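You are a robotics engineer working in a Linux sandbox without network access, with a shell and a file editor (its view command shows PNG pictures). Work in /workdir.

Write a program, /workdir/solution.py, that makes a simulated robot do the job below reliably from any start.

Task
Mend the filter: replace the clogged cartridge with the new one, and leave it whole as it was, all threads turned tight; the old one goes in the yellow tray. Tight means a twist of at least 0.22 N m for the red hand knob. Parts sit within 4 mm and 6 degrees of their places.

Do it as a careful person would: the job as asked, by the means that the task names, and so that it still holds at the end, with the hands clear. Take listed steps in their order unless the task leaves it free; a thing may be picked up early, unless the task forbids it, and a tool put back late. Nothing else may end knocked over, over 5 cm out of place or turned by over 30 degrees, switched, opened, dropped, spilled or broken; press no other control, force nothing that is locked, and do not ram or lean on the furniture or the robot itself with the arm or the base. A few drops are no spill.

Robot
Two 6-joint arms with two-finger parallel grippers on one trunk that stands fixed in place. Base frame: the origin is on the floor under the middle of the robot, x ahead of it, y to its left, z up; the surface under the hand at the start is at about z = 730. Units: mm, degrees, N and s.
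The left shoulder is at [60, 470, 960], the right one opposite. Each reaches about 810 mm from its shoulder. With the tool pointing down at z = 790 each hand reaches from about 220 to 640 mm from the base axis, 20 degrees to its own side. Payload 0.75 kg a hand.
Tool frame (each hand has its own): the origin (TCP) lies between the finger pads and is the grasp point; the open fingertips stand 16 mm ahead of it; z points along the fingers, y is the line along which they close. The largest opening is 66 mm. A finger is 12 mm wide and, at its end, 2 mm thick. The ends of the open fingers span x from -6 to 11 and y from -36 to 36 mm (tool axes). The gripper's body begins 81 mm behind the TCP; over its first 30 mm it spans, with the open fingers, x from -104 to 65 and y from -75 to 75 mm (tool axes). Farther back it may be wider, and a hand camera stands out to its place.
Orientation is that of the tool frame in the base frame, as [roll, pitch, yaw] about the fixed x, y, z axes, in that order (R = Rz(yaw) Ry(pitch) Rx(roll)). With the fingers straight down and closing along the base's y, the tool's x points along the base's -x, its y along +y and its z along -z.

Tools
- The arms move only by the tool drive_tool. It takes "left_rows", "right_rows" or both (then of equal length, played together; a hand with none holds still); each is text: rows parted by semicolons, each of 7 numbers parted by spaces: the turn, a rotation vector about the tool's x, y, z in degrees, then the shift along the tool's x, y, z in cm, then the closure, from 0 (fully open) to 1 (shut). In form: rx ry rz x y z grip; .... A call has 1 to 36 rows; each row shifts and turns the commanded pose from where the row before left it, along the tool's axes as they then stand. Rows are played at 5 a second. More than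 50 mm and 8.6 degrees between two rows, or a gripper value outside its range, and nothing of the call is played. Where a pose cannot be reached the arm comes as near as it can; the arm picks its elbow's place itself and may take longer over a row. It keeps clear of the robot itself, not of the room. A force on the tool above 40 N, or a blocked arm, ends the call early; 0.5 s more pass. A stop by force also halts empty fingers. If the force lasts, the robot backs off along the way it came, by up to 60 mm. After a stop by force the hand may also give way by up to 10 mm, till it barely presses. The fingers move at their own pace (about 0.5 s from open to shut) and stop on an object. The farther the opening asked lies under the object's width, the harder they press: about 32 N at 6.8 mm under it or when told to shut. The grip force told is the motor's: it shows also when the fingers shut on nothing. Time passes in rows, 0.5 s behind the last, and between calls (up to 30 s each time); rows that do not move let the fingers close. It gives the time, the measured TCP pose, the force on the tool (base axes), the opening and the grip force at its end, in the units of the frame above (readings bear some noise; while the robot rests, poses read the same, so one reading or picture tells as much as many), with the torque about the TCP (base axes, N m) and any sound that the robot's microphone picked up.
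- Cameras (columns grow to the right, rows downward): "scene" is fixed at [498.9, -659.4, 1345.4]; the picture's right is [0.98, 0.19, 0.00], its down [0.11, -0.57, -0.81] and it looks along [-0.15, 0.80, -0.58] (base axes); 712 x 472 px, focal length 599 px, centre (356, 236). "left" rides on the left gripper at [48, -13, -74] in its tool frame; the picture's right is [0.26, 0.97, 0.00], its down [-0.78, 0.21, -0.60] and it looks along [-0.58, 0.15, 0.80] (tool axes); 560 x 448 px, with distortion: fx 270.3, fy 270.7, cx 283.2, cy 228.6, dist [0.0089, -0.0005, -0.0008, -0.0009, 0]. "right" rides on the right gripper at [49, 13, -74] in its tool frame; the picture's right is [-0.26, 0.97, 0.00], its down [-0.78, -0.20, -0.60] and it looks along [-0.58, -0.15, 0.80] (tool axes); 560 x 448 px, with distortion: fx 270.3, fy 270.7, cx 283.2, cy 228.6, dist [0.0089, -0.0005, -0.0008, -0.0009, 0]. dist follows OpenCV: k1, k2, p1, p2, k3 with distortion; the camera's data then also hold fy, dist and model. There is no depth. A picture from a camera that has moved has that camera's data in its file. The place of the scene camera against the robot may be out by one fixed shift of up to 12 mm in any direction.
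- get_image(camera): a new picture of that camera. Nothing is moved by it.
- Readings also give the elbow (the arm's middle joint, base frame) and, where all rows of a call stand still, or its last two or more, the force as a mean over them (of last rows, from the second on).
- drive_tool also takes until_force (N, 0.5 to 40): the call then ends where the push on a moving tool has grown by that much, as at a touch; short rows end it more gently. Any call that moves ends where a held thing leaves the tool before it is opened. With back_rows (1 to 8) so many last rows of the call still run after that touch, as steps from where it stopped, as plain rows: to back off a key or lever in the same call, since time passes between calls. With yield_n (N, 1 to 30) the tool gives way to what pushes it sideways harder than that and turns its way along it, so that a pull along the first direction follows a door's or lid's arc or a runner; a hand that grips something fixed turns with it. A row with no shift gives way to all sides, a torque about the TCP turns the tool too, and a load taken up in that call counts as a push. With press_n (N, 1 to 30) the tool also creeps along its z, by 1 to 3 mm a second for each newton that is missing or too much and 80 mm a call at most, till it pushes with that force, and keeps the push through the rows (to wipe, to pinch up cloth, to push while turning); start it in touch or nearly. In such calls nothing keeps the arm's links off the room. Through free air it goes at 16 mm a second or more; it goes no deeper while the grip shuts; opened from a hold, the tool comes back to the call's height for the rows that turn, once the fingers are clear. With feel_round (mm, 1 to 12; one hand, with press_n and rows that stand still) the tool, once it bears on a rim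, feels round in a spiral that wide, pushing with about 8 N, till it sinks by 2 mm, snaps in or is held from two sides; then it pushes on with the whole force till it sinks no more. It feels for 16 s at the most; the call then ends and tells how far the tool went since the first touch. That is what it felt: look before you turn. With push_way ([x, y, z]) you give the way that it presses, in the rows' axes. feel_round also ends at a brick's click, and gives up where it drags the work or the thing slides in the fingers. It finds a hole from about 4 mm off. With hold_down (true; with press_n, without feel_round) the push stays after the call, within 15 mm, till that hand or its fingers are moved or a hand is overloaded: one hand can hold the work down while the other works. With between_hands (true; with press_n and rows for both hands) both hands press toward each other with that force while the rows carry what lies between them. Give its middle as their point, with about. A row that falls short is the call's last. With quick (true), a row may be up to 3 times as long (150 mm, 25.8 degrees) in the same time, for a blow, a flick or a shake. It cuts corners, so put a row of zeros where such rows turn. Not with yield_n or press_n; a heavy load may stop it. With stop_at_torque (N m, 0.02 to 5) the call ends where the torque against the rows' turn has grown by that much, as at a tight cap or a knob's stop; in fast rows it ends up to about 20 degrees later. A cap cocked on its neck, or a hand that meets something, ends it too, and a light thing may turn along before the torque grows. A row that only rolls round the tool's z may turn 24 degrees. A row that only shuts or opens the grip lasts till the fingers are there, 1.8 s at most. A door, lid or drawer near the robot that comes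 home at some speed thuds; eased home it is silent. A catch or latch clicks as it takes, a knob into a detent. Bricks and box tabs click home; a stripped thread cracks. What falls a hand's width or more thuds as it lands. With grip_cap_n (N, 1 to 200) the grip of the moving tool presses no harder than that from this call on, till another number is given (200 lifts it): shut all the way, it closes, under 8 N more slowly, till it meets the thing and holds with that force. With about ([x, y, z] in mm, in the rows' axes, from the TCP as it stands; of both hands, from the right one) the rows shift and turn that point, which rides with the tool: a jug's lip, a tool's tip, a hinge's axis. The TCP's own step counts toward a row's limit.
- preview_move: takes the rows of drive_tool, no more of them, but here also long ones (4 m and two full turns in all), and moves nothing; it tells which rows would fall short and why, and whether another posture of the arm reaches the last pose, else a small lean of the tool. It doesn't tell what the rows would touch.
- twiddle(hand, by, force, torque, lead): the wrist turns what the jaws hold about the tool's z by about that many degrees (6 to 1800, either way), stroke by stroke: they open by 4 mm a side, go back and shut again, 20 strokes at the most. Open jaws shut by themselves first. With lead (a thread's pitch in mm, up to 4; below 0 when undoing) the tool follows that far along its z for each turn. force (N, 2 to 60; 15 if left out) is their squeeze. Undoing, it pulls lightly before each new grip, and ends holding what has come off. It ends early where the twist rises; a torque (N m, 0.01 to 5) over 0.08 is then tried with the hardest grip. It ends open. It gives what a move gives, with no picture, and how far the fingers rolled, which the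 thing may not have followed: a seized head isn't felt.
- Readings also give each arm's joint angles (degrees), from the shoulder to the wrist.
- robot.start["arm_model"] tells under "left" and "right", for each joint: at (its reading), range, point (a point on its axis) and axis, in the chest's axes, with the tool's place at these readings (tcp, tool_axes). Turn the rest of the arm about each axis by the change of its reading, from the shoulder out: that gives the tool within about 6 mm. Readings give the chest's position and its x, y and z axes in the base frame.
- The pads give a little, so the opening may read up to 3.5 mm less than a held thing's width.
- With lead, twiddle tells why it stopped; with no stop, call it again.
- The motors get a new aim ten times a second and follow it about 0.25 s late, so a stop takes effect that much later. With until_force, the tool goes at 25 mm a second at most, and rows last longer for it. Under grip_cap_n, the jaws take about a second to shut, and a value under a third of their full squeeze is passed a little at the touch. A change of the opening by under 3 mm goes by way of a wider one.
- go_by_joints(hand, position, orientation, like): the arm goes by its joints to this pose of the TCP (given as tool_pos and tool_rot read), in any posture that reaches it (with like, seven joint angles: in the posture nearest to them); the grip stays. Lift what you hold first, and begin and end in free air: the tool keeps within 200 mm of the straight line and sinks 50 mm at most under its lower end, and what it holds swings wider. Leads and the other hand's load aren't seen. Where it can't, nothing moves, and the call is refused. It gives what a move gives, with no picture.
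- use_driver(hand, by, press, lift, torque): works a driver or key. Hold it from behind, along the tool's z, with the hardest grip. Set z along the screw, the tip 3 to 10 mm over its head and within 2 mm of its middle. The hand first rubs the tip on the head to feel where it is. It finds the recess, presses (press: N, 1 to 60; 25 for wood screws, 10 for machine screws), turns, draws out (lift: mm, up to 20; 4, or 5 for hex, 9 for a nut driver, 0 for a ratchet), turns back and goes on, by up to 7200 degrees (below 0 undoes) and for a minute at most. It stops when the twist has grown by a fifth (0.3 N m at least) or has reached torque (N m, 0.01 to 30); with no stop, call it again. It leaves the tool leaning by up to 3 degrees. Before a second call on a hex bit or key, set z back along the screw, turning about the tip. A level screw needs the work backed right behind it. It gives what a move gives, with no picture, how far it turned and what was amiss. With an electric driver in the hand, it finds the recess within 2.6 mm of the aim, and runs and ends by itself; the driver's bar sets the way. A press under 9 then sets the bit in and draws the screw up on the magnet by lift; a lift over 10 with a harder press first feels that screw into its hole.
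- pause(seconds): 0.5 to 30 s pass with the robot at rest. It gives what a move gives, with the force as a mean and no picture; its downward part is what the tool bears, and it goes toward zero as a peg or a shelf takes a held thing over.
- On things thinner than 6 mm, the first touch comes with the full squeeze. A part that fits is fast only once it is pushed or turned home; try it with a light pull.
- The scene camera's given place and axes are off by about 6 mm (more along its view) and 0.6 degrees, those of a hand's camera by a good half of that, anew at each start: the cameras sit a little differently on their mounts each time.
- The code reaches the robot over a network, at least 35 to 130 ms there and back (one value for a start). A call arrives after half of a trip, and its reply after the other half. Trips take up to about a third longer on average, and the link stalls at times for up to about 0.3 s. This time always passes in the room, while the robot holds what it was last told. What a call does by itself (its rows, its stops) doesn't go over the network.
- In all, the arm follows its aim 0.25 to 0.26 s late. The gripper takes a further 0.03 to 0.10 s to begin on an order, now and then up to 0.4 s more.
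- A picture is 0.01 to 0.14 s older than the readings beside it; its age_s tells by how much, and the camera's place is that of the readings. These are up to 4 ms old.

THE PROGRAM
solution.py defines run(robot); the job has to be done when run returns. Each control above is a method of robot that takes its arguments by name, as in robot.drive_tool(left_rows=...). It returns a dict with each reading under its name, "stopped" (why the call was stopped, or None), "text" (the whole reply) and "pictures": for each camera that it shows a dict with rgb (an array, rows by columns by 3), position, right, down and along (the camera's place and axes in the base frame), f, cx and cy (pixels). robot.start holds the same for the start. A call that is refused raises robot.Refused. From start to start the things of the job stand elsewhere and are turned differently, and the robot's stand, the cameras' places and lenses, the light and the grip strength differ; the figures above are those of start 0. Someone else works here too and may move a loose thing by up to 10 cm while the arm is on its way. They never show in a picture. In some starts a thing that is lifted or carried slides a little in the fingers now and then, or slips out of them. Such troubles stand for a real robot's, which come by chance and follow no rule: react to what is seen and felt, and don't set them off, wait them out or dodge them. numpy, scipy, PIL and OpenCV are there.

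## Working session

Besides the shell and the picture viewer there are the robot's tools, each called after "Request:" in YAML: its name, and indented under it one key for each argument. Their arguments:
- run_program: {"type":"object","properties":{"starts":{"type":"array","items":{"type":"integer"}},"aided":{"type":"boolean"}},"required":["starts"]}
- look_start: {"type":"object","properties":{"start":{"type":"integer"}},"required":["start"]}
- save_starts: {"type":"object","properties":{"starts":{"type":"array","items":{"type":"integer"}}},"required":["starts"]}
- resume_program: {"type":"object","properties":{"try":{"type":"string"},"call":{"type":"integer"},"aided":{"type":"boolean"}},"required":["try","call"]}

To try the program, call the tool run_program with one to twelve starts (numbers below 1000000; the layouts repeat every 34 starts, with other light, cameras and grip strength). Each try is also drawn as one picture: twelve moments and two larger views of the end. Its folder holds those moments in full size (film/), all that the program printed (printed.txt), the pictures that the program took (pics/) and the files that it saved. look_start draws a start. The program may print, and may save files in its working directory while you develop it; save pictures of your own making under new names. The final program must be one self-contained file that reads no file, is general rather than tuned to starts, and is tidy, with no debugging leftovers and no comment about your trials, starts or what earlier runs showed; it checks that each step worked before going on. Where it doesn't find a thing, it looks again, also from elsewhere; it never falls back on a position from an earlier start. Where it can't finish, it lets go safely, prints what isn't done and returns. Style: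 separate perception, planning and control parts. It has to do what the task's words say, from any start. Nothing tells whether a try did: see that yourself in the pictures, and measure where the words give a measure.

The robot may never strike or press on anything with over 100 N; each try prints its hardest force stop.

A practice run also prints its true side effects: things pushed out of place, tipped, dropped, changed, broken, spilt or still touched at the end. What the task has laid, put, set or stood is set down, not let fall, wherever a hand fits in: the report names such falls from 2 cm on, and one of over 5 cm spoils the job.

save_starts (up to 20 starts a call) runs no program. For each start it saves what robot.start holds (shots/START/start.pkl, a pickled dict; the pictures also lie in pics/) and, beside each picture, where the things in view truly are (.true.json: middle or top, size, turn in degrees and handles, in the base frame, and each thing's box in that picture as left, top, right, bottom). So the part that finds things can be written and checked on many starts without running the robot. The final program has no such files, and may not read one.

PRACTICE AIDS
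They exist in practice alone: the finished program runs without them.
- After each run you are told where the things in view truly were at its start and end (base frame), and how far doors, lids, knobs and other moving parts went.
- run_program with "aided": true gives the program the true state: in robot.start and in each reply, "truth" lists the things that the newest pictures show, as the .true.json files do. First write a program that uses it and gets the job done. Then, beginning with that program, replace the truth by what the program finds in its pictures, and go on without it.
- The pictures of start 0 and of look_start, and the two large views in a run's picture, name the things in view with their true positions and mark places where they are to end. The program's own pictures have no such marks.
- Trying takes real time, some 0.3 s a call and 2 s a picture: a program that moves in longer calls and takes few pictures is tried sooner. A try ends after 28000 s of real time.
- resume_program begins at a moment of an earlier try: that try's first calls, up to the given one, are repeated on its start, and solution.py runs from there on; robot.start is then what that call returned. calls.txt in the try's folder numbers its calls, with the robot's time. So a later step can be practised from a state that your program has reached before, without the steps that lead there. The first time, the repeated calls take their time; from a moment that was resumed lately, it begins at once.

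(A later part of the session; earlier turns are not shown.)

```bash
cd /workdir && for d in runs/029_*; do echo -n "$(basename $d | cut -c10-): "; awk '/== unscrew/{printf "U "} /== run_down/{printf "| D "} /== take_off hood/{o=1} /== start_thread/{o=0} !o&&/follow knob True/{split($0,a,"[][]"); split(a[2],v," "); if (v[3]>880) printf "(%.1f,%.1f) ", v[1], v[2]} END{print ""}' $d/trace.txt; done; awk '$1>=144 && $1<=183' runs/029_start259/trace.txt | sed -E 's/ dq\[[^]]*\] err\[[^]]*\]//; s/  */ /g; s/q\[[^]]* ([-0-9.]+) ?\]/q6 \1/' | cut -c1-170
```

```text
238: (-0.9,0.3) (-1.0,0.0) U (-0.9,0.1) (-1.0,0.1) (-0.9,-0.2) (-0.9,-0.3) (-0.9,-0.2) (-0.9,-0.3) (-0.9,-0.3) | D (-1.0,0.5) (-1.1,0.5) (-1.2,0.4) (-1.0,0.5) (-1.0,0.5) (-1.1,0.5) (-1.1,0.3) 
239: (-0.9,0.8) (-0.8,0.5) U (-0.5,0.2) (-0.7,0.0) (-0.7,-0.0) (-0.6,-0.0) (-0.8,-0.2) (-1.0,-0.1) | D (-1.1,0.1) (-1.2,0.3) (-1.2,0.3) (-1.3,0.5) (-1.1,0.7) (-1.2,0.4) (-1.5,0.2) 
240: (-0.4,-1.1) (-0.8,-0.9) U (-0.8,-0.2) (-0.6,0.0) (-0.6,-0.4) (-0.7,-0.3) (-0.5,-0.3) (-0.5,-0.3) (-0.5,-0.4) | D (-0.9,0.7) (-1.0,0.5) (-1.1,0.6) (-0.9,0.6) (-1.1,0.7) (-1.1,0.5) (-0.5,0.3) 
242: (-0.9,0.2) (-1.1,0.5) U (-0.9,0.0) (-0.7,0.0) (-0.6,0.1) (-0.5,0.0) (-0.5,0.1) (-0.4,0.1) (-0.7,-0.2) | D (-1.0,1.6) (-0.9,1.4) (-1.2,1.8) (-1.2,1.5) (-1.1,1.6) (-1.2,1.8) (-1.5,0.7) 
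245: (-1.4,-2.7) (-1.6,-2.0) U (-1.7,-0.2) (-1.5,-0.0) (-1.5,-0.2) (-1.1,-0.2) (-1.2,-0.3) (-0.9,-0.2) (-1.2,-0.1) | D (-1.1,0.6) (-1.3,0.4) (-1.4,0.2) (-1.4,0.4) (-1.5,0.2) (-1.3,0.3) (-1.0,0.0) 
246: (-1.2,0.1) (-1.5,0.9) U (-0.4,0.2) (-1.1,-0.1) (-0.9,-0.2) (-0.8,-0.2) (-0.7,-0.2) (-0.9,-0.1) (-0.7,-0.2) | D (-1.1,0.2) (-1.1,0.3) (-1.1,0.0) (-1.1,-0.1) (-1.0,0.2) (-1.3,0.4) (-1.0,0.4) 
247: (-1.1,-0.6) (-1.5,-0.7) U (-0.5,-0.2) (-0.7,-0.2) (-0.4,-0.2) (-0.6,-0.1) (-0.4,-0.1) (-0.8,-0.1) (-0.4,0.1) | D (-0.3,-0.5) (-0.4,-0.4) (-0.4,-0.5) (-0.3,-0.5) (-0.6,0.0) (-0.5,-0.1) (-1.2,0.9) 
248: (-0.9,-0.7) (-0.9,-0.7) U (-0.5,-0.2) (-0.5,-0.4) (-0.6,-0.3) (-0.5,-0.3) (-0.4,0.0) (-0.4,0.0) (-0.5,-0.2) | D (-1.0,0.4) (-0.8,0.4) (-0.6,0.5) (-0.6,0.4) (-0.5,0.2) (-1.0,0.3) (-0.7,0.6) 
251: (-1.6,-0.1) (-1.7,-0.1) U (-0.6,0.1) (-0.9,0.0) (-0.7,-0.1) (-0.4,-0.2) (-0.5,-0.0) (-0.6,-0.0) (-0.6,-0.0) | D (-0.4,0.4) (-0.3,0.4) (-0.5,0.4) (-0.3,0.5) (-0.3,0.5) (-0.4,0.5) (-0.6,0.3) 
259: (-2.0,-0.3) (-1.9,-0.2) U (-1.1,-0.0) (-1.0,-0.1) (-0.9,-0.1) (-0.8,-0.4) (-0.7,-0.4) (-0.7,-0.2) (-0.5,-0.4) | D (-0.9,0.4) (-1.6,-0.2) (-3.1,-1.3) (-3.0,-1.3) (-3.6,-1.7) (-3.8,-1.4) (-3.6,-1.6) 
265: (-1.3,-1.8) (-1.6,-1.7) U (-0.6,-0.9) (-0.6,-1.1) (-0.6,-1.1) (-0.6,-1.1) (-0.5,-1.2) (-0.5,-1.2) (-0.6,-1.0) | D (-0.8,0.7) (-0.8,0.8) (-0.9,0.6) (-0.9,0.8) (-0.9,0.5) (-0.7,0.4) (-0.4,0.5) 
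270: (-2.2,-0.3) (-2.2,-0.7) U (-0.8,-0.4) (-0.9,-0.6) (-0.9,-0.6) (-0.9,-0.6) (-0.6,-0.6) (-0.8,-0.7) (-0.7,-0.7) | D (-1.7,-0.1) (-2.5,-0.6) (-2.6,-0.3) (-2.4,-0.4) (-2.4,-0.2) (-2.5,-0.1) (-2.4,0.6) 
144 l t277.5 r8 p[ 32.4 126.5 791.4] q6 76.1 F[ 6.7 -3.2 -0.4] Tz-0.01 w36.9 held[ 33. 127.2 772.3][ 0.2 -0.1] 
144 == start_thread left
144 == bring_over_stud left
145 l t282.6 r22 p[ 1.5 0.6 917.8] q6 165.1 F[ 5.3 -5.3 1.8] Tz0.02 w36.9 held[ 1.1 1.5 898.7][-0.3 -0.1] 
146 look l 1 b129/130 pl12/15 pot[-0.2 0.1] y0.1 hold[-1.2 0.2 0. ] lean-0.1,0.2 mid[ -0.9 1.6 911.7] 
146 find_pot False [ -0.2 0.1 742. ] y0.1 
146 == thread_on left 
147 l t284.6 r4 p[ 0.3 -1.1 904.8] q6 165.2 F[ 0.6 -0.1 -0.9] Tz0.02 w36.9 held[ -0.3 -0.2 886.3][-0.4 0.2] 
148 look l 1 b126/127 pl13/16 pot[-0.1 0.2] y0.1 hold[-1.2 0.2 0. ] lean-0.2,0.3 mid[ -0.2 -0.3 898.6] 
148 stud [ -1. 0.7 742. ] play [-0.1 1.1 0. ]
149 l t286.2 r4 p[ 0.5 -0.3 905.5] q6 165.2 F[-0.7 0.4 -1.4] Tz0.01 w36.9 held[ -0.1 0.6 887.1][-0.5 0. ] 
150 l t287.8 r5 p[ 0.2 -0.7 899.5] q6 165.1 F[-8.4 8.8 1.8] Tz0.03 w36.9 held[ -0.6 0.3 881.1][ 0.2 -0.3] 
151 l t291.7 r16 p[ 0.1 0.2 896.9] q6 -164.9 F[-2. 2.2 3.4] Tz-0.06 w37.2 held[ -1.1 0.9 878.6][ 0.4 -1. ] {'grip': 14} 
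151 == comes_free left
152 l t293.5 r6 p[ -0.2 0.3 897.1] q6 -165.1 F[ 6.8 -5.8 -12.3] Tz-0.01 w36.9 held[ -1.4 1. 878.8][ 0.3 -0.8] 
153 l t294.4 r1 p[ -0.1 0.3 897. ] q6 -165.1 F[ 2.2 -0.7 -2.7] Tz0.05 w36.9 held[ -1.3 1. 878.7][ 0.3 -0.8] 
153 == run_down left
153 == regrip left 150.0
154 l t295.6 r2 p[ -0.1 0.2 897.1] q6 -165.2 F[ 1.1 -1.5 0.3] Tz-0.01 w51.9 tilt[-0.6 0.7] 
155 l t299.5 r16 p[ 0.2 -0.7 900. ] q6 158.5 F[ 4.1 -4.4 2. ] Tz0.03 w51.9 tilt[-0.5 0.5] 
156 look l 1 b120/138 pl20/24 pot[-0.1 0. ] y0.2 
156 follow knob True [ -0.9 0.4 891.7] tilt0 
157 l t301.1 r4 p[ -0.4 -1. 900.2] q6 161.8 F[-0.3 -0.3 -2. ] Tz0.03 w51.9 tilt[-0. -0.2] 
158 l t302.5 r3 p[ -0.2 -0.8 900.3] q6 161.9 F[-1.5 2.5 -0.5] Tz-0.02 w36.9 tilt[ 0.1 -0.1] 
159 l t307.3 r16 p[ -0.4 -0.6 899.4] q6 -164.9 F[-4.9 4.7 -5.4] Tz-0.05 w37.2 held[ -1.6 0.1 878.9][ 0. -0.1] {'grip': 14, 'stop_at_torque': 0.1} 
159 == regrip left 150.0
160 l t308.3 r2 p[ -0.6 -0.4 899.4] q6 -164.9 F[ 4.8 -4.5 0.9] Tz0.03 w52.2 tilt[0.1 0. ] 
161 l t312.4 r16 p[ -1. -0.7 900.2] q6 158.3 F[ 6.3 -6.8 0.6] Tz0.01 w52.2 tilt[-0. -0.1] 
162 look l 1 b123/141 pl12/16 pot[-0.7 -0.6] y-1.0 
162 follow knob True [ -1.6 -0.2 890.6] tilt0 
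163 l t314.0 r4 p[ -1.2 -0.1 898.1] q6 160. F[ 0.5 -0.9 -0.4] Tz0.02 w52.2 tilt[0.1 0.1] 
164 l t315.5 r3 p[ -1.4 -0.3 898.2] q6 160. F[ 1.5 -0.6 0.1] Tz-0.03 w36.9 tilt[0.1 0.1] 
165 l t319.3 r16 p[ -2.8 -1.1 897.8] q6 -164.9 F[ 2.9 -3. 1.2] Tz-0.05 w37.2 held[ -3. -1. 878.2][ 0.1 -0.1] {'grip': 14, 'stop_at_torque': 0.1} 
165 == regrip left 150.0
166 l t320.6 r2 p[ -2.8 -1.1 897.9] q6 -165. F[-0.8 0.1 -1.1] Tz0.01 w52.2 tilt[-0.1 0.1] 
167 l t324.4 r16 p[ -2.4 -0.9 897.8] q6 158.6 F[-2.5 2. -2.6] Tz0.03 w52.2 tilt[-0. 0.1] 
168 look l 1 b123/140 pl5/12 pot[-0.7 -0.6] y-1.0 
168 follow knob True [ -3.1 -1.3 889.3] tilt0 
169 l t326.1 r4 p[ -2.9 -1. 898. ] q6 159.7 F[ 0.7 -1.3 -0.1] Tz-0.01 w52.2 tilt[-0.1 0.1] 
170 l t327.5 r3 p[ -3. -1.2 898.1] q6 159.7 F[ 1.4 -1.1 0.4] Tz-0.04 w36.9 tilt[-0.1 0.1] 
171 l t331.4 r16 p[ -2.9 -1. 897.4] q6 -164.7 F[ 1.9 -1.7 0.4] Tz-0.05 w37.2 held[ -2.9 -1. 876.6][ 0. -0.1] {'grip': 14, 'stop_at_torque': 0.1} 
171 == regrip left 150.0
172 l t332.4 r2 p[ -2.9 -1. 897.5] q6 -165. F[ 1.7 -2. -0.4] Tz-0.01 w52.2 tilt[-0.1 0.1] 
173 l t336.2 r16 p[ -3.2 -1.6 897.5] q6 159.5 F[ 4.8 -5.3 1. ] Tz-0.02 w52.2 tilt[-0.1 0.1] 
174 look l 1 b121/139 pl9/12 pot[-0.7 -0.6] y-1.0 
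174 follow knob True [ -3. -1.3 888.2] tilt0 
175 l t337.9 r3 p[ -3. -1.2 897.5] q6 159.6 F[ 5.4 -5.5 0.8] Tz-0.03 w36.9 tilt[0.1 0. ] 
176 l t343.3 r16 p[ -3.6 -1.5 896.6] q6 -164.4 F[-4. 3.2 -2.5] Tz-0.07 w37.2 held[ -3.5 -1.5 875.3][ 0. -0.2] {'grip': 14, 'stop_at_torque': 0.1} 
176 == regrip left 150.0
177 l t344.6 r2 p[ -3.5 -1.5 896.7] q6 -164.9 F[-3.4 3.8 -2.5] Tz-0.00 w52.2 tilt[0. 0.2] 
178 l t348.4 r16 p[ -3.5 -1.3 897.6] q6 159.3 F[ 2.5 -2.8 0.6] Tz-0.01 w52.2 tilt[-0.2 0.1] 
179 look l 1 b126/141 pl1/11 pot[-0.7 -0.6] y-1.0 
179 follow knob True [ -3.6 -1.7 887. ] tilt0 
180 l t350.1 r4 p[ -4.1 -0.6 894.9] q6 160.1 F[-0.2 1. -1.6] Tz0.03 w52.2 tilt[-0. -0.] 
181 l t351.5 r3 p[ -4.2 -0.8 895. ] q6 160.1 F[-1.1 1.9 1. ] Tz0.04 w36.9 tilt[-0. -0.] 
183 l t368.6 r67 p[ -4.2 -0.8 894.4] q6 -164.4 F[ 2. -1.7 0.1] Tz-0.10 w37.2 held[ -3.3 -1.3 874.4][-0. -0.2] {'grip': 14, 'stop_at_torque': 0.1} 
183 == regrip left 150.0
```

```bash
cd /workdir && wc -l src/*.py && cat src/g_job.py
```

```text
  163 src/a_head.py
  279 src/b_vision.py
  115 src/c_models.py
  413 src/d_scene.py
  363 src/e_plan.py
  222 src/f_control.py
  499 src/g_job.py
 2054 total
# ======================================================================================
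# Control: the job
# ======================================================================================

STAND_EDGE = vec(185, 0, 860)           # the upper front edge of the robot's base plate, base frame
PARKING = vec(300, 420, 1030)           # of the left hand, base frame
THREAD_LENGTH, LEAD_IN = 8.0, 3.0
PULL = 15.0                             # a lift that pulls with about as many N at what stays put
TIGHT, TIGHT_ENOUGH = 0.30, 0.25         # the twist aimed at, and the least that is accepted
STROKE_START, STROKE_END = 150.0, 165.0
RETRIES = 4
SURVEY = [vec(x, y, BOARD_Z) for y in (-220, -380, -60, 100, 260, 400) for x in (-80, 110)]
SEEK = [np.zeros(3)] * 2 + [level(angle) for angle in (0, 120, 240, 60, 180, 300)]


class Job:
    """The steps of the repair. The near arm works at the pot; the other one passes cartridges on."""

    def __init__(self, robot):
        self.robot, self.scene = robot, Scene()
        self.arms = [Arm(robot, side, self.scene) for side in ("left", "right")]
        self.near, self.parked = None, []
        self.handled = None                 # the part that was last reached for

    # ---- looking ---------------------------------------------------------------------

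    def find_kit(self):
        data = self.robot.start["pictures"]
        for shift in (vec(-30, 0, 30), vec(0, 40, 0), vec(0, -80, 0)):
            pictures = self.locate_hands(data)
            if all(picture.located for picture in pictures):
                break
            for arm in self.arms:
                arm.move(arm.pose.shifted(shift))
            data = {name: self.robot.get_image(camera=name)["pictures"][name] for name in ("left", "right", "scene")}
        else:
            raise Trouble("the kit's board is not to be seen")
        origin = self.arms[0].kit.p - np.mean([arm.error[3:] for arm in self.arms], axis=0) * (1, 1, 0)
        for arm in self.arms:
            arm.kit, arm.error = Pose(origin), arm.error + np.r_[0, 0, 0, origin - arm.kit.p]
        self.scene.stand = STAND_EDGE - origin
        self.near = min(self.arms, key=lambda arm: norm(to_shoulder(arm, self.scene.pot.p)) + 20 * (arm.side == "left"))
        self.scene.find_tray(pictures[0])
        self.search(self.scene.new, pictures[1])

    def locate_hands(self, data):
        pictures = [arm.camera.prepare(data[arm.side], arm.width) for arm in self.arms]
        origin = locate_kit(pictures + [Picture(data["scene"])])
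        for arm in self.arms:
            arm.place_kit(Pose(origin))
        return [arm.look(data[arm.side]) for arm in self.arms]

    def view(self, target, unlike=None):
        """A picture of a point from above, by the empty hand that has it easiest; or None."""
        plans = {arm: plan_view(self.scene, arm, target, unlike) for arm in self.arms if arm.part is None}
        able = [arm for arm, plan in plans.items() if plan]
        if not able:
            return None
        arm = min(able, key=lambda arm: plans[arm].cost + 15 * (arm in self.parked))
        self.use(arm)
        arm.travel(plans[arm].pose)
        return arm.look()

    def search(self, part, picture):
        """Finds a part that may be anywhere: in this picture or in others, from where it was last outward."""
        scene = self.scene
        last = part.middle if part.pose else SURVEY[0]
        on_stud = part.pose and scene.over_stud(part.pose)
        below = scene.on_stud(part.seat + part.grip).p if on_stud else vec(*last[:2], BOARD_Z)
        targets = [below, *sorted([*SURVEY, scene.on_stud(STUD_TOP).p], key=lambda target: norm((target - last)[:2]))]
        for picture in filter(None, chain([picture], map(self.view, targets))):
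            if part.fitted and scene.find(picture, part):
                return
            guesses = scene.sightings(picture, part)
            for _ in range(2):
                second = guesses and self.view(part.middle_at(guesses[0]), picture.camera.p)
                if not second:
                    break
                further = scene.sightings(second, part)
                if scene.confirm(picture, second, part, guesses + further):
                    return
                picture, guesses = second, further
        raise Trouble(f"the {part.name} is not to be seen")

    def locate(self, part, picture):
        """Finds a part; tells whether the picture showed it where it was expected."""
        expected = self.scene.find(picture, part)
        if not expected:
            self.search(part, picture)
        return expected

    # ---- handling --------------------------------------------------------------------

    def park(self, arm):
        if arm not in self.parked:
            place = arm.kit.inverse()(PARKING * (1, 1 if arm.side == "left" else -1, 1))
            arm.travel(with_roll(arm, Pose(place, UPSIDE_DOWN), arm.joints[ROLL]))
            self.parked.append(arm)

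    def use(self, arm):
        """Clears the bench for this arm."""
        self.park(self.arms[arm is self.arms[0]])
        self.parked = [other for other in self.parked if other is not arm]

    def pick(self, arm, part, plan):
        """Grips a part; tells whether it was still where the plan has it."""
        self.use(arm)
        self.handled = part
        arm.open(plan.opening)
        expected = part.pose
        arm.travel(raised(plan.pose, hover_height(part, part.upright)))
        if not self.locate(part, arm.look()):
            return False
        if norm(part.pose.p - expected.p) > 15 or angle_between(part.pose.axis, expected.axis) > 15:
            return False
        arm.descend(aligned(plan.pose, plan.hold, grasp_place(self.scene, arm, part), part.step), 12)
        self.scene.follow(arm.look(), part)
        self.close_on(arm, part, plan.hold)
        return True

    def close_on(self, arm, part, hold):
        goal = aligned(arm.pose, hold, grasp_place(self.scene, arm, part), part.step)
        if norm((goal.p - arm.pose.p) * (1, 1, 0.5)) > 12:
            raise Trouble(f"the fingers did not get round the {part.name}")
        arm.settle(goal, across=1.5 if part.fitted else 2)
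        if not arm.grip(part):
            raise Trouble(f"the fingers missed the {part.name}")

    def hover(self, arm, place):
        """Brings the held part over a place; gives the picture from there."""
        rise = hover_height(arm.part)
        reach = partial(plan_reach, self.scene, arm, arm.part, place, arm.hold, rise)
        plan = reach() or reach(narrow=True)
        if plan is None:
            raise Trouble(f"the place for the {arm.part.name} is out of reach")
        arm.travel(raised(plan.pose, rise))
        return arm.look()

    def set_down(self, arm, place):
        """Puts the part that hovers over a place down on it; gives the picture after letting go."""
        part = arm.part
        arm.descend(aligned(arm.pose, arm.hold, place).shifted(-5 * EZ), 9, free=False)
        if arm.held_pose.p[2] > place.p[2] + 3:
            arm.lift(-min(arm.held_pose.p[2] - place.p[2] + 4, 10), free=False)
        if arm.held_pose.p[2] > place.p[2] + 10:
            raise Trouble(f"something is in the way of the {part.name}")
        self.release(arm)
        part.pose = Pose((*part.pose.p[:2], place.p[2]), part.pose.R)
        picture = arm.look()
        self.locate(part, picture)
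        if place.axis[2] > 0.9 and not part.upright:
            raise Trouble(f"the {part.name} does not stand where it was put")
        return picture

    def put(self, arm, place):
        if place is None:
            raise Trouble(f"there is no free place for the {arm.part.name}")
        self.hover(arm, place)
        self.set_down(arm, place)

    def stand_aside(self, arm, takers=(), spared=()):
        """Stands the held part on a free place, from which the takers can grasp it too."""
        part = arm.part
        users = [(arm, [arm.hold])] + [(taker, [hold_for(part)]) for taker in takers]
        self.put(arm, free_spot(self.scene, part, users, spared) or free_spot(self.scene, part, users[:1]))

    def release(self, arm):
        """Opens the fingers and lifts them off the part."""
        height = hover_height(arm.part, arm.held_pose.axis[2] > 0.9) + 3 if arm.part else 40
        arm.open(opening_to_let_go(self.scene, arm) if arm.part else FULL_OPENING)
        arm.move(within_reach(arm, raised(arm.pose, height)))

    def lift_off(self, arm):
        """Lifts the held part clear of what it stands on, or of the stud."""
        part = arm.part
        on_stud = norm((part.middle_at(arm.held_pose) - self.scene.pot.p)[:2]) < POT_BODY[0] + 5
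        height = self.scene.on_stud(OVER_STUD).p[2] - arm.held_pose.p[2] if on_stud else 30
        goal = arm.pose.shifted(max(height, 0) * EZ)
        arm.move(goal, 14, free=not on_stud)
        if arm.pose.p[2] < goal.p[2] - 8:
            arm.move(goal.shifted(8 * EZ))
        if arm.pose.p[2] < goal.p[2] - 10:
            raise Trouble(f"the {part.name} does not come up")
        part.fitted = False

    def pass_on(self, part, taker):
        """Takes a loose part one step toward standing upright where the taker can grasp it."""
        arm = next((arm for arm in self.arms if arm.part is part), None)
        if arm is None:
            plans = {arm: plan_any_grasp(self.scene, arm, part) for arm in self.arms}
            if not any(plans.values()):
                raise Trouble(f"the {part.name} is out of reach")
            arm = min(filter(plans.get, self.arms), key=lambda arm: plans[arm].cost)
            if not self.pick(arm, part, plans[arm]):
                return
            self.lift_off(arm)
        turned = part.end_for_end(arm.hold)
        other_end = part is self.scene.old and turned.axis[2] < arm.hold.axis[2]    # the old one may stand on either
        place = None if other_end else better_rest(self.scene, arm, taker)
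        if place is None and part.reversible:
            arm.hold = turned
            place = better_rest(self.scene, arm, taker)
        self.put(arm, place)

    def fetch(self, part, arm):
        """Ends with the part lifted in this arm's fingers, held so that it can be fitted."""
        for _ in range(12):
            if arm.part is part and angle_between(arm.hold.axis, hold_for(part).axis) < 12:
                return
            plan = None if any(other.part is part for other in self.arms) else plan_grasp(self.scene, arm, part)
            if plan is None and part.fitted:
                raise Trouble(f"the {part.name} is out of reach")
            if plan is None:
                self.pass_on(part, arm)
            elif self.pick(arm, part, plan):
                if part.fitted and part is self.scene.knob:
                    self.unscrew(arm)
                self.lift_off(arm)
        raise Trouble(f"the {part.name} could not be picked up")

    # ---- the stud --------------------------------------------------------------------

    def bring_over_stud(self, arm):
        part, scene = arm.part, self.scene
        for _ in range(3):
            over = slanted(scene, arm, part, scene.on_stud(OVER_STUD), part.bore)
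            seat = Pose(scene.on_stud(part.seat).p, over.R)
            plan = plan_reach(scene, arm, part, seat, arm.hold, OVER_STUD - part.seat)
            if plan is None:
                raise Trouble("the stud is out of reach")
            pose = with_roll(arm, plan.pose, STROKE_END) if part is scene.knob else plan.pose
            arm.travel(aligned(pose, arm.hold, over))
            scene.find_pot(arm.look())
            if norm(scene.on_stud(OVER_STUD).p - over.p) < 10:
                return
        raise Trouble("the pot does not stay in its place")

    def thread_on(self, arm, offset, across, depth):
        """Lowers the held part to `depth` under the stud's tip, aiming off by `offset`; gives how far it has sunk."""
        part, scene = arm.part, self.scene
        entry = (STUD_TOP - part.bore) * EZ

        def ready(stud):
            place = slanted(scene, arm, part, stud.shifted(entry + offset), part.bore)
            return arm.above(aligned(arm.pose, arm.hold, place), 5)

        if abs(arm.held_pose.p[2] - BOARD_Z - entry[2] - 5) > 3:
            arm.move(ready(scene.on_stud(0)), 12)
        arm.settle(ready(scene.find_stud(arm.look())), arm.hold(part.bore * EZ), across)
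        arm.lift(BOARD_Z + entry[2] - depth - arm.held_pose.p[2], free=False)
        return BOARD_Z + entry[2] - arm.held_pose.p[2]

    def draw_off(self, arm):
        """Lifts the held part just over the stud's tip."""
        arm.lift(BOARD_Z + STUD_TOP - arm.part.bore + 5 - arm.held_pose.p[2])

    def fit(self, part):
        """Puts the cartridge or the hood over the stud and down on its seat."""
        arm, scene = self.near, self.scene
        if part.fitted and not part.fallen and abs(scene.rise(part)) < 3:
            return
        self.fetch(part, arm)
        self.bring_over_stud(arm)
        for offset in SEEK:
            if self.thread_on(arm, 3 * offset, across=1.2, depth=15) > 6:
                break
            self.draw_off(arm)
        else:
            raise Trouble(f"the {part.name} does not go over the stud")
        for lean in (0, 2, -2):
            seat = scene.on_stud(part.seat - 4)
            arm.move(aligned(arm.pose, arm.hold, Pose(seat.p, turn(lean * arm.pose.R[:, 1]))), 10, free=False)
            if scene.rise(part, arm.held_pose) < 4:
                break
            arm.lift(10)
            arm.look()
        else:
            raise Trouble(f"the {part.name} does not go down on its seat")
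        part.fitted = True
        self.release(arm)
        picture = arm.look()
        if not scene.find(picture, part) or not part.fitted or abs(scene.rise(part)) > 3:
            raise Trouble(f"the {part.name} does not sit right")
        scene.find_stud(picture)

    # ---- the knob's thread -----------------------------------------------------------

    def regrip(self, arm, roll):
        """Lets go of the knob on its stud, turns the hand to about this roll and grips again.

        Gives the twist that the empty hand reads after that turn: the friction of its joint.
        """
        knob = self.scene.knob
        hold = hold_for(knob)
        arm.open(52)
        arm.roll_to(arm.solve(aligned(with_roll(arm, arm.pose, roll), hold, knob.pose, knob.step))[0][ROLL])
        friction = arm.twist
        if not self.scene.find(arm.look(), knob) or not knob.fitted:
            raise Trouble("the knob is not to be seen on its stud")
        self.close_on(arm, knob, hold)
        return friction

    def comes_free(self, arm):
        """Pulls lightly at the knob."""
        before = self.scene.rise(arm.part, arm.held_pose)
        arm.lift(PULL, free=False)
        if self.scene.rise(arm.part, arm.held_pose) > min(before, THREAD_LENGTH) + PULL / 3:
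            return True
        arm.ease_off()
        return False

    def unscrew(self, arm):
        knob = self.scene.knob
        for _ in range(14):
            if arm.joints[ROLL] > 0:
                self.regrip(arm, -STROKE_START)
            arm.roll_to(STROKE_END)
            if self.scene.rise(knob, arm.held_pose) > THREAD_LENGTH - 3 and self.comes_free(arm):
                return
        raise Trouble("the knob does not come off")

    def start_thread(self, arm):
        """Sets the held knob on the stud and gives it its first turn."""
        self.bring_over_stud(arm)
        least = 0
        for offset in SEEK:
            sunk = self.thread_on(arm, 1.8 * offset, across=0.7, depth=8)
            least = min(least, sunk)
            if least + 1.3 < sunk < LEAD_IN + 2.5:
                arm.roll_to(-STROKE_END, grip=LIGHT_GRIP)
                if not self.comes_free(arm):
                    arm.part.fitted = True
                    return
            self.draw_off(arm)
            arm.roll_to(STROKE_END)
        self.lift_off(arm)
        self.stand_aside(arm)
        raise Trouble("the knob does not take the thread")

    def tighten(self, arm, friction):
        """Turns the seated knob on in small steps; tells whether it has become tight."""
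        twists = [0.0]
        while len(twists) < 25 and arm.aim[ROLL] > 2 - FULL_ROLL:
            arm.roll_to(arm.aim[ROLL] - 2)
            twists.append(arm.twist - friction)
            if np.mean(twists[-2:]) > TIGHT or (len(twists) > 4 and max(twists) < 0.12):
                break
        means = np.convolve(twists, np.full(3, 1 / 3))
        return np.mean(twists[-2:]) > TIGHT or (len(twists) == 25 and means.max() > TIGHT_ENOUGH)

    def run_down(self, arm):
        """Turns the knob down its thread, stroke by stroke, and then tight."""
        frictions, rises = [], []
        for _ in range(16):
            frictions.append(-self.regrip(arm, STROKE_START))
            rises.append(self.scene.rise(self.scene.knob))
            if len(rises) > 3 and rises[-1] > max(3, rises[-4] - 1):
                self.unscrew(arm)
                self.lift_off(arm)
                raise Trouble("the knob does not run down its thread")
            free = arm.roll_to(-STROKE_END, 23 if rises[-1] > 2.3 else 5, grip=LIGHT_GRIP, stop_at_torque=0.1)
            if not free and rises[-1] < 3 and self.tighten(arm, np.clip(np.mean(frictions), 0, 0.15)):
                return
        raise Trouble("the knob does not get tight")

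    # ---- the steps -------------------------------------------------------------------

    def stand_up_new(self):
        """Stands a toppled new cartridge up while the mat is still clear, if it can be reached now."""
        new = self.scene.new
        for _ in range(5):
            if any(arm.part is new or (not new.upright and plan_any_grasp(self.scene, arm, new)) for arm in self.arms):
                self.pass_on(new, self.near)

    def spare_places(self, part):
        """The places that have to stay free when this part is put aside."""
        scene, spared = self.scene, []
        if part is not scene.old and (self.near is not self.arms[0] or not plan_grasp(scene, self.near, scene.new)):
            users = [(arm, [hold_for(scene.old)]) for arm in self.arms]
            spared.append((scene.old, free_spot(scene, scene.old, users)))
        if part is scene.knob:
            users = [(self.near, [hold_for(scene.hood)])]
            spared.append((scene.hood, free_spot(scene, scene.hood, users, spared)))
        return spared

    def take_off(self, part, takers=()):
        if part.fitted or part.fallen or self.near.part is part:
            self.fetch(part, self.near)
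            self.stand_aside(self.near, takers, self.spare_places(part))

    def discard_old(self):
        old, scene, left = self.scene.old, self.scene, self.arms[0]
        if self.near is not left and (old.fitted or self.near.part is old):
            self.take_off(old, [left])
        again, old.fallen = old.fallen and plan_any_grasp(scene, left, old), False
        if again or left.part is old or not in_tray(old.middle, scene.tray, 15):
            self.fetch(old, left)
            for _ in range(3):
                place = Pose((*scene.tray.p[:2], TRAY_FLOOR))
                scene.find_tray(self.hover(left, place))
                if in_tray(place.p, scene.tray, old.radius + 15):
                    break
            scene.find_tray(self.set_down(left, place))
        if not in_tray(old.middle, scene.tray, 15):
            raise Trouble("the old cartridge is not in the tray")

    def screw_on_knob(self):
        arm, scene, knob = self.near, self.scene, self.scene.knob
        if knob.fitted:
            plan = plan_grasp(scene, arm, knob)
            if plan is None or not self.pick(arm, knob, plan):
                raise Trouble("the knob could not be gripped")
            if self.comes_free(arm):
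                self.lift_off(arm)
        if not knob.fitted:
            self.fetch(knob, arm)
            self.start_thread(arm)
        self.run_down(arm)
        self.release(arm)
        if not scene.find(arm.look(), knob) or not knob.fitted or scene.rise(knob) > 3:
            raise Trouble("the knob does not sit on the hood")

    def clear_hands(self):
        """Ends with both hands far from the things, if it can be with one camera on the filter."""
        if not self.view(self.scene.on_stud(STUD_TOP).p):
            for arm in self.arms:
                self.park(arm)

    def steps(self):
        scene = self.scene
        return [
            ("find the kit", self.find_kit),
            ("stand up the new cartridge", self.stand_up_new),
            ("take off the knob", lambda: self.take_off(scene.knob)),
            ("take off the hood", lambda: self.take_off(scene.hood)),
            ("put the old cartridge in the tray", self.discard_old),
            ("fit the new cartridge", lambda: self.fit(scene.new)),
            ("fit the hood", lambda: self.fit(scene.hood)),
            ("screw on the knob", self.screw_on_knob),
            ("clear the hands", self.clear_hands),
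        ]

    # ---- when a step fails -----------------------------------------------------------

    def come_clear(self):
        """Ends all pushing, and lifts the hands, with any loose part in them, clear of the things."""
        for arm in self.arms:
            if arm not in self.parked:
                arm.ease_off()
                if arm.part and not arm.part.fitted:
                    self.lift_off(arm)
                else:
                    self.release(arm)

    def recover(self):
        """Gets ready to try a step again."""
        if self.near is None:
            return
        self.come_clear()
        for arm in [arm for arm in self.arms if arm not in self.parked][:1]:
            picture = arm.look()
            self.scene.find_pot(picture)
            if self.handled and arm.part is None:
                self.locate(self.handled, picture)

    def give_up(self):
        """Stands down what is held and clears the hands, as far as that works."""
        actions = [self.come_clear]
        actions += [lambda arm=arm: arm.part and self.stand_aside(arm) for arm in self.arms]
        actions += [lambda arm=arm: arm.part and self.lower_and_let_go(arm) for arm in self.arms]
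        for action in [*actions, self.clear_hands] if self.near else []:
            attempt(self.robot, "letting go", action)

    def lower_and_let_go(self, arm):
        """Lowers the held part on whatever is under it and lets go."""
        arm.move(arm.pose.shifted((BENCH_Z - arm.held_pose.p[2]) * EZ), 5, until_force=12)
        self.release(arm)


def attempt(robot, name, *actions):
    """Does the actions one after another; tells whether they all worked."""
    try:
        for action in actions:
            action()
    except (Trouble, robot.Refused) as trouble:
        print(f"{name}: {trouble}")
        return False
    return True


def run(robot):
    job = Job(robot)
    steps = job.steps()
    for index, (name, step) in enumerate(steps):
        if not (attempt(robot, name, step) or any(attempt(robot, name, job.recover, step) for _ in range(RETRIES))):
            job.give_up()
            print("Not done:", "; ".join(name for name, _ in steps[index:]))
            return
    print("The filter is mended and the old cartridge is in the tray.")
```

```bash
cd /workdir && cat src/f_control.py
```

```text
# ======================================================================================
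# Control: one arm
# ======================================================================================

JOINT_SAG = vec(0, -0.9, 0.2, 0, -0.2, 0)             # how far a joint at rest trails its aim
JOINT_SLACK = vec(0.1, 1.05, 0.36, 0.1, 0.17, 0.15)   # how much farther when it has to move
JOINT_DOUBT, TOOL_DOUBT = spread(1.5, 2, 3, 3.5, 3.5, 3.5), 6.0
KIT_DOUBT = spread(0.4, 0.4, 0.4, 15, 15, 2)
FIRM_GRIP, LIGHT_GRIP = 32, 14          # a light grip lets the turning knob wobble, so the pot is not rocked
SQUEEZE = 11                            # the firm grip needs an opening this far under a part's width


class Slipped(Trouble):
    """The held part has left the fingers."""


class Arm:
    """Moves one hand to poses in the kit frame.

    Each joint's reading is off by a fixed angle, and the hand beyond that by a slowly changing
    turn and shift; every picture of the hand's camera refines both. Sag and friction are
    learnt and made up joint by joint.
    """

    def __init__(self, robot, side, scene):
        self.robot, self.side, self.scene = robot, side, scene
        self.kinematics = Kinematics(robot.start, side)
        self.sag, self.slack = JOINT_SAG.copy(), JOINT_SLACK.copy()
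        self.opening = FULL_OPENING
        self.part = self.hold = None
        self._take(robot.start)
        self.place_kit(Pose())
        self.aim = self.looked_from = self.joints
        self.camera = HandCamera(self.read.inverse() @ Picture(robot.start["pictures"][side]).told)

    def place_kit(self, kit):
        """Takes the kit frame to be roughly at this pose in the base frame."""
        shifts = self.kinematics.velocities(self.joints)[1][3:] / TOOL_DOUBT
        self.kit, self.offsets, self.error = kit, np.zeros(6), np.zeros(6)
        self.covariance = block_diag(np.linalg.inv(np.linalg.inv(JOINT_DOUBT) + shifts.T @ shifts), KIT_DOUBT)

    def _take(self, reply):
        def reading(name):
            return np.array(reply[f"{self.side}_{name}"], float)

        self.read = Pose(reading("tool_pos"), Rotation.from_euler("xyz", reading("tool_rot"), degrees=True).as_matrix())
        self.joints, _ = self.kinematics.inverse(self.read, self.kinematics.angles(reading("joint angles")))
        self.width, self.force, self.torque = float(reading("width")), reading("force"), reading("torque")

    def pose_at(self, q):
        """The tool's true pose in the kit frame at these readings."""
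        return (self.kit.inverse() @ self.kinematics.forward(q + self.offsets)).nudged(self.error)

    def in_base(self, pose):
        return self.kit @ pose.nudged(-self.error)

    @property
    def pose(self):
        return self.pose_at(self.joints)

    @property
    def held_pose(self):
        return self.pose @ self.hold

    @property
    def twist(self):
        """The torque that the held thing sets against being screwed in."""
        return float(-self.torque @ self.read.axis)

    def solve(self, pose, seed=None):
        """The joint angles for a pose and their miss; given a seed, the last joint stays on its side."""
        q, miss = self.kinematics.inverse(self.in_base(pose), (self.joints if seed is None else seed) + self.offsets)
        q -= self.offsets
        if seed is not None:
            q[ROLL] = seed[ROLL] + wrapped(q[ROLL] - seed[ROLL])
        q[ROLL] = np.clip(q[ROLL], -FULL_ROLL, FULL_ROLL)
        return q, miss

    def _play(self, steps, grip=FIRM_GRIP, **options):
        """Plays rows, each a turn and a shift in mm along the tool's axes; tells whether they all ran."""
        closure = 1 - self.opening / FULL_OPENING
        for first in range(0, len(steps), 36):
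            rows = "; ".join(" ".join(f"{value:.4f}" for value in (*step[:3], *(step[3:] / 10), closure))
                             for step in steps[first:first + 36])
            reply = self.robot.drive_tool(**{f"{self.side}_rows": rows}, grip_cap_n=grip, **options)
            self._take(reply)
            ended = reply["stopped"] or "out of reach" in reply["text"]
            if ended:
                self.aim = self.joints if reply["stopped"] else self.joints + self.sag
                break
        if self.part and (self.width < self.opening + 3 or "left the tool" in reply["text"]):
            part, self.part = self.part, None
            if not part.fitted:
                part.pose, part.fallen = self.pose @ self.hold, True
            raise Slipped(f"the {part.name} slipped out of the fingers")
        return not ended

    def _steps(self, aims):
        """The rows that lead through the joint aims."""
        steps = []
        for aim in aims:
            a, b = self.kinematics.forward(self.aim), self.kinematics.forward(aim)
            twist = a.twist_to(b)
            count = int(max(norm(twist[3:]) / 48, norm(twist[:3]) / 8.4)) + 1
            poses = [a.nudged(twist * k / count) for k in range(count + 1)]
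            steps += [np.r_[rotvec(c.R.T @ d.R), c.R.T @ (d.p - c.p)] for c, d in zip(poses, poses[1:])]
            self.aim = aim
        return steps

    def follow(self, path, free=True, **options):
        """Drives through a list of joint angles. A free move ends with the joints eased off."""
        start, reached, way, aims = self.joints, self.joints, np.zeros(6), []
        for q in path:
            moves = abs(q - reached) > 0.04
            way, reached = np.where(moves, np.sign(q - reached), way), np.where(moves, q, reached)
            aims.append(np.where(way != 0, reached + self.sag + way * self.slack, self.aim))
        aims += [aims[-1]] * 2 + [aims[-1] - way * self.slack] * free
        done = self._play(self._steps(aims), **options)
        miss, far = (self.joints - reached) * abs(way), abs(reached - start) > 3
        if done and free and abs(miss).max() < 4:
            self.sag = self.sag - np.where(far, 0.7, 0.45) * miss
            change = -np.where(far, 0.1, 0.2) * way * np.clip(miss, -0.6, 0.6)
            self.slack = np.clip(self.slack + change, 0.3 * JOINT_SLACK, 2.5 * JOINT_SLACK)
        return done

    def ease_off(self):
        """Ends any push or pull."""
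        self._play(self._steps([self.joints + self.sag]))

    def travel(self, goal):
        if not self.follow(route(self.scene, self, goal)):
            raise Trouble("the arm was stopped on its way")

    def move(self, goal, speed=20, **options):
        return self.follow(straight_path(self, goal, speed), **options)

    def descend(self, goal, speed, **options):
        """Moves down to a pose from straight above it."""
        above = raised(goal, self.pose.p[2] - goal.p[2])
        if norm(above.p - self.pose.p) > 4:
            self.move(above)
        self.move(goal, speed, **options)

    def settle(self, goal, point=(0, 0, 0), across=0.8, height=2.5):
        """Closes in on a nearby pose; the last millimetres of a point of the tool are left to the wrist."""
        for _ in range(6):
            off, q = goal(point) - self.pose(point), self.joints.copy()
            if norm(off[:2]) > 3 or abs(off[2]) > height or norm(self.pose.twist_to(goal)[:3]) > 1.2:
                q = self.solve(goal, q)[0]
            elif norm(off[:2]) > across:
                q[FOREARM:ROLL] += np.linalg.solve(self.kinematics.velocities(q, point)[1][3:5, FOREARM:ROLL], off[:2])
            else:
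                break
            self.follow([q])

    def lifted(self, height, q=None):
        """The joint angles with the hand lifted by the shoulder alone, which keeps its aim best."""
        q = (self.joints if q is None else q).copy()
        q[SHOULDER] += height / self.kinematics.velocities(q)[1][5, SHOULDER]
        return q

    def above(self, goal, height):
        return self.pose_at(self.lifted(height, self.solve(goal, self.joints)[0]))

    def lift(self, height, **options):
        count = int(abs(height) / 4) + 1
        return self.follow([self.lifted(height * (k + 1) / count) for k in range(count)], **options)

    def roll_to(self, angle, speed=23, **options):
        """Turns the last joint alone, `speed` degrees a row."""
        way = angle - self.aim[ROLL]
        count = int(abs(way) / speed) + 1
        self.aim = np.r_[self.aim[:ROLL], angle]
        return self._play([vec(0, 0, -way / count, 0, 0, 0)] * count + [np.zeros(6)], **options)

    def open(self, width=FULL_OPENING):
        if self.part:
            self.part.pose, self.part.fallen = self.held_pose, False
        self.part, self.opening = None, width
        if abs(self.width - width) > 1:
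            self._play([np.zeros(6)] * 2)

    def grip(self, part):
        """Shuts the fingers on a part that lies between them; tells whether they met it."""
        self.opening = part.width - SQUEEZE
        self._play([np.zeros(6)] * 3)
        if abs(self.width - part.width) > 5:
            return False
        hold = self.pose.inverse() @ part.pose
        pivot = hold.inverse().p * EZ
        centred = Pose(hold(pivot) * (1, 0, 1), turn_onto(hold.axis, unit(hold.axis * (1, 0, 1))) @ hold.R)
        self.part, self.hold = part, centred @ Pose(-pivot)
        return True

    def look(self, data=None):
        """Takes a picture, and corrects by it the poses of the hand, the pot and the held part."""
        picture = self.camera.prepare(data or self.robot.get_image(camera=self.side)["pictures"][self.side], self.width)
        if self.part:
            self.hold = self.camera.measure_hold(picture, self.part, self.hold) or self.hold
        moved = abs(self.joints - self.looked_from)
        drift = min(norm(moved[:ROLL]) / 20 + moved[ROLL] / 400, 3)
        covariance = self.covariance + spread(*[0] * 6, *[0.06 + 0.3 * drift] * 3, *[0.2 + 1.0 * drift] * 3)
        effect = np.hstack([self.kinematics.velocities(self.joints + self.offsets)[1], np.eye(6)])
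        prior = Estimate(self.pose, effect @ covariance @ effect.T)
        pot = Estimate(self.scene.pot, spread(0.01, 0.01, 1.5, 0.8, 0.8, 0.01))
        (tool, pot), (board, plate) = self.camera.locate(picture, prior, pot)
        picture.located = board.count + plate.count >= 28 and board.share > 0.35
        picture.board, picture.plate = board, plate
        if picture.located:
            gain = covariance @ effect.T @ np.linalg.inv(prior.covariance)
            self.offsets = self.offsets + gain[:6] @ prior.pose.twist_to(tool.pose)
            self.error = self.error + self.pose.twist_to(tool.pose)
            self.covariance = covariance - gain @ (prior.covariance - tool.covariance) @ gain.T
            self.looked_from = self.joints
            if plate.count >= 12:
                self.scene.move_pot(pot.pose)
        picture.camera = self.pose @ self.camera.mount
        if picture.located:
            self.camera.balance(picture)
        return picture
```

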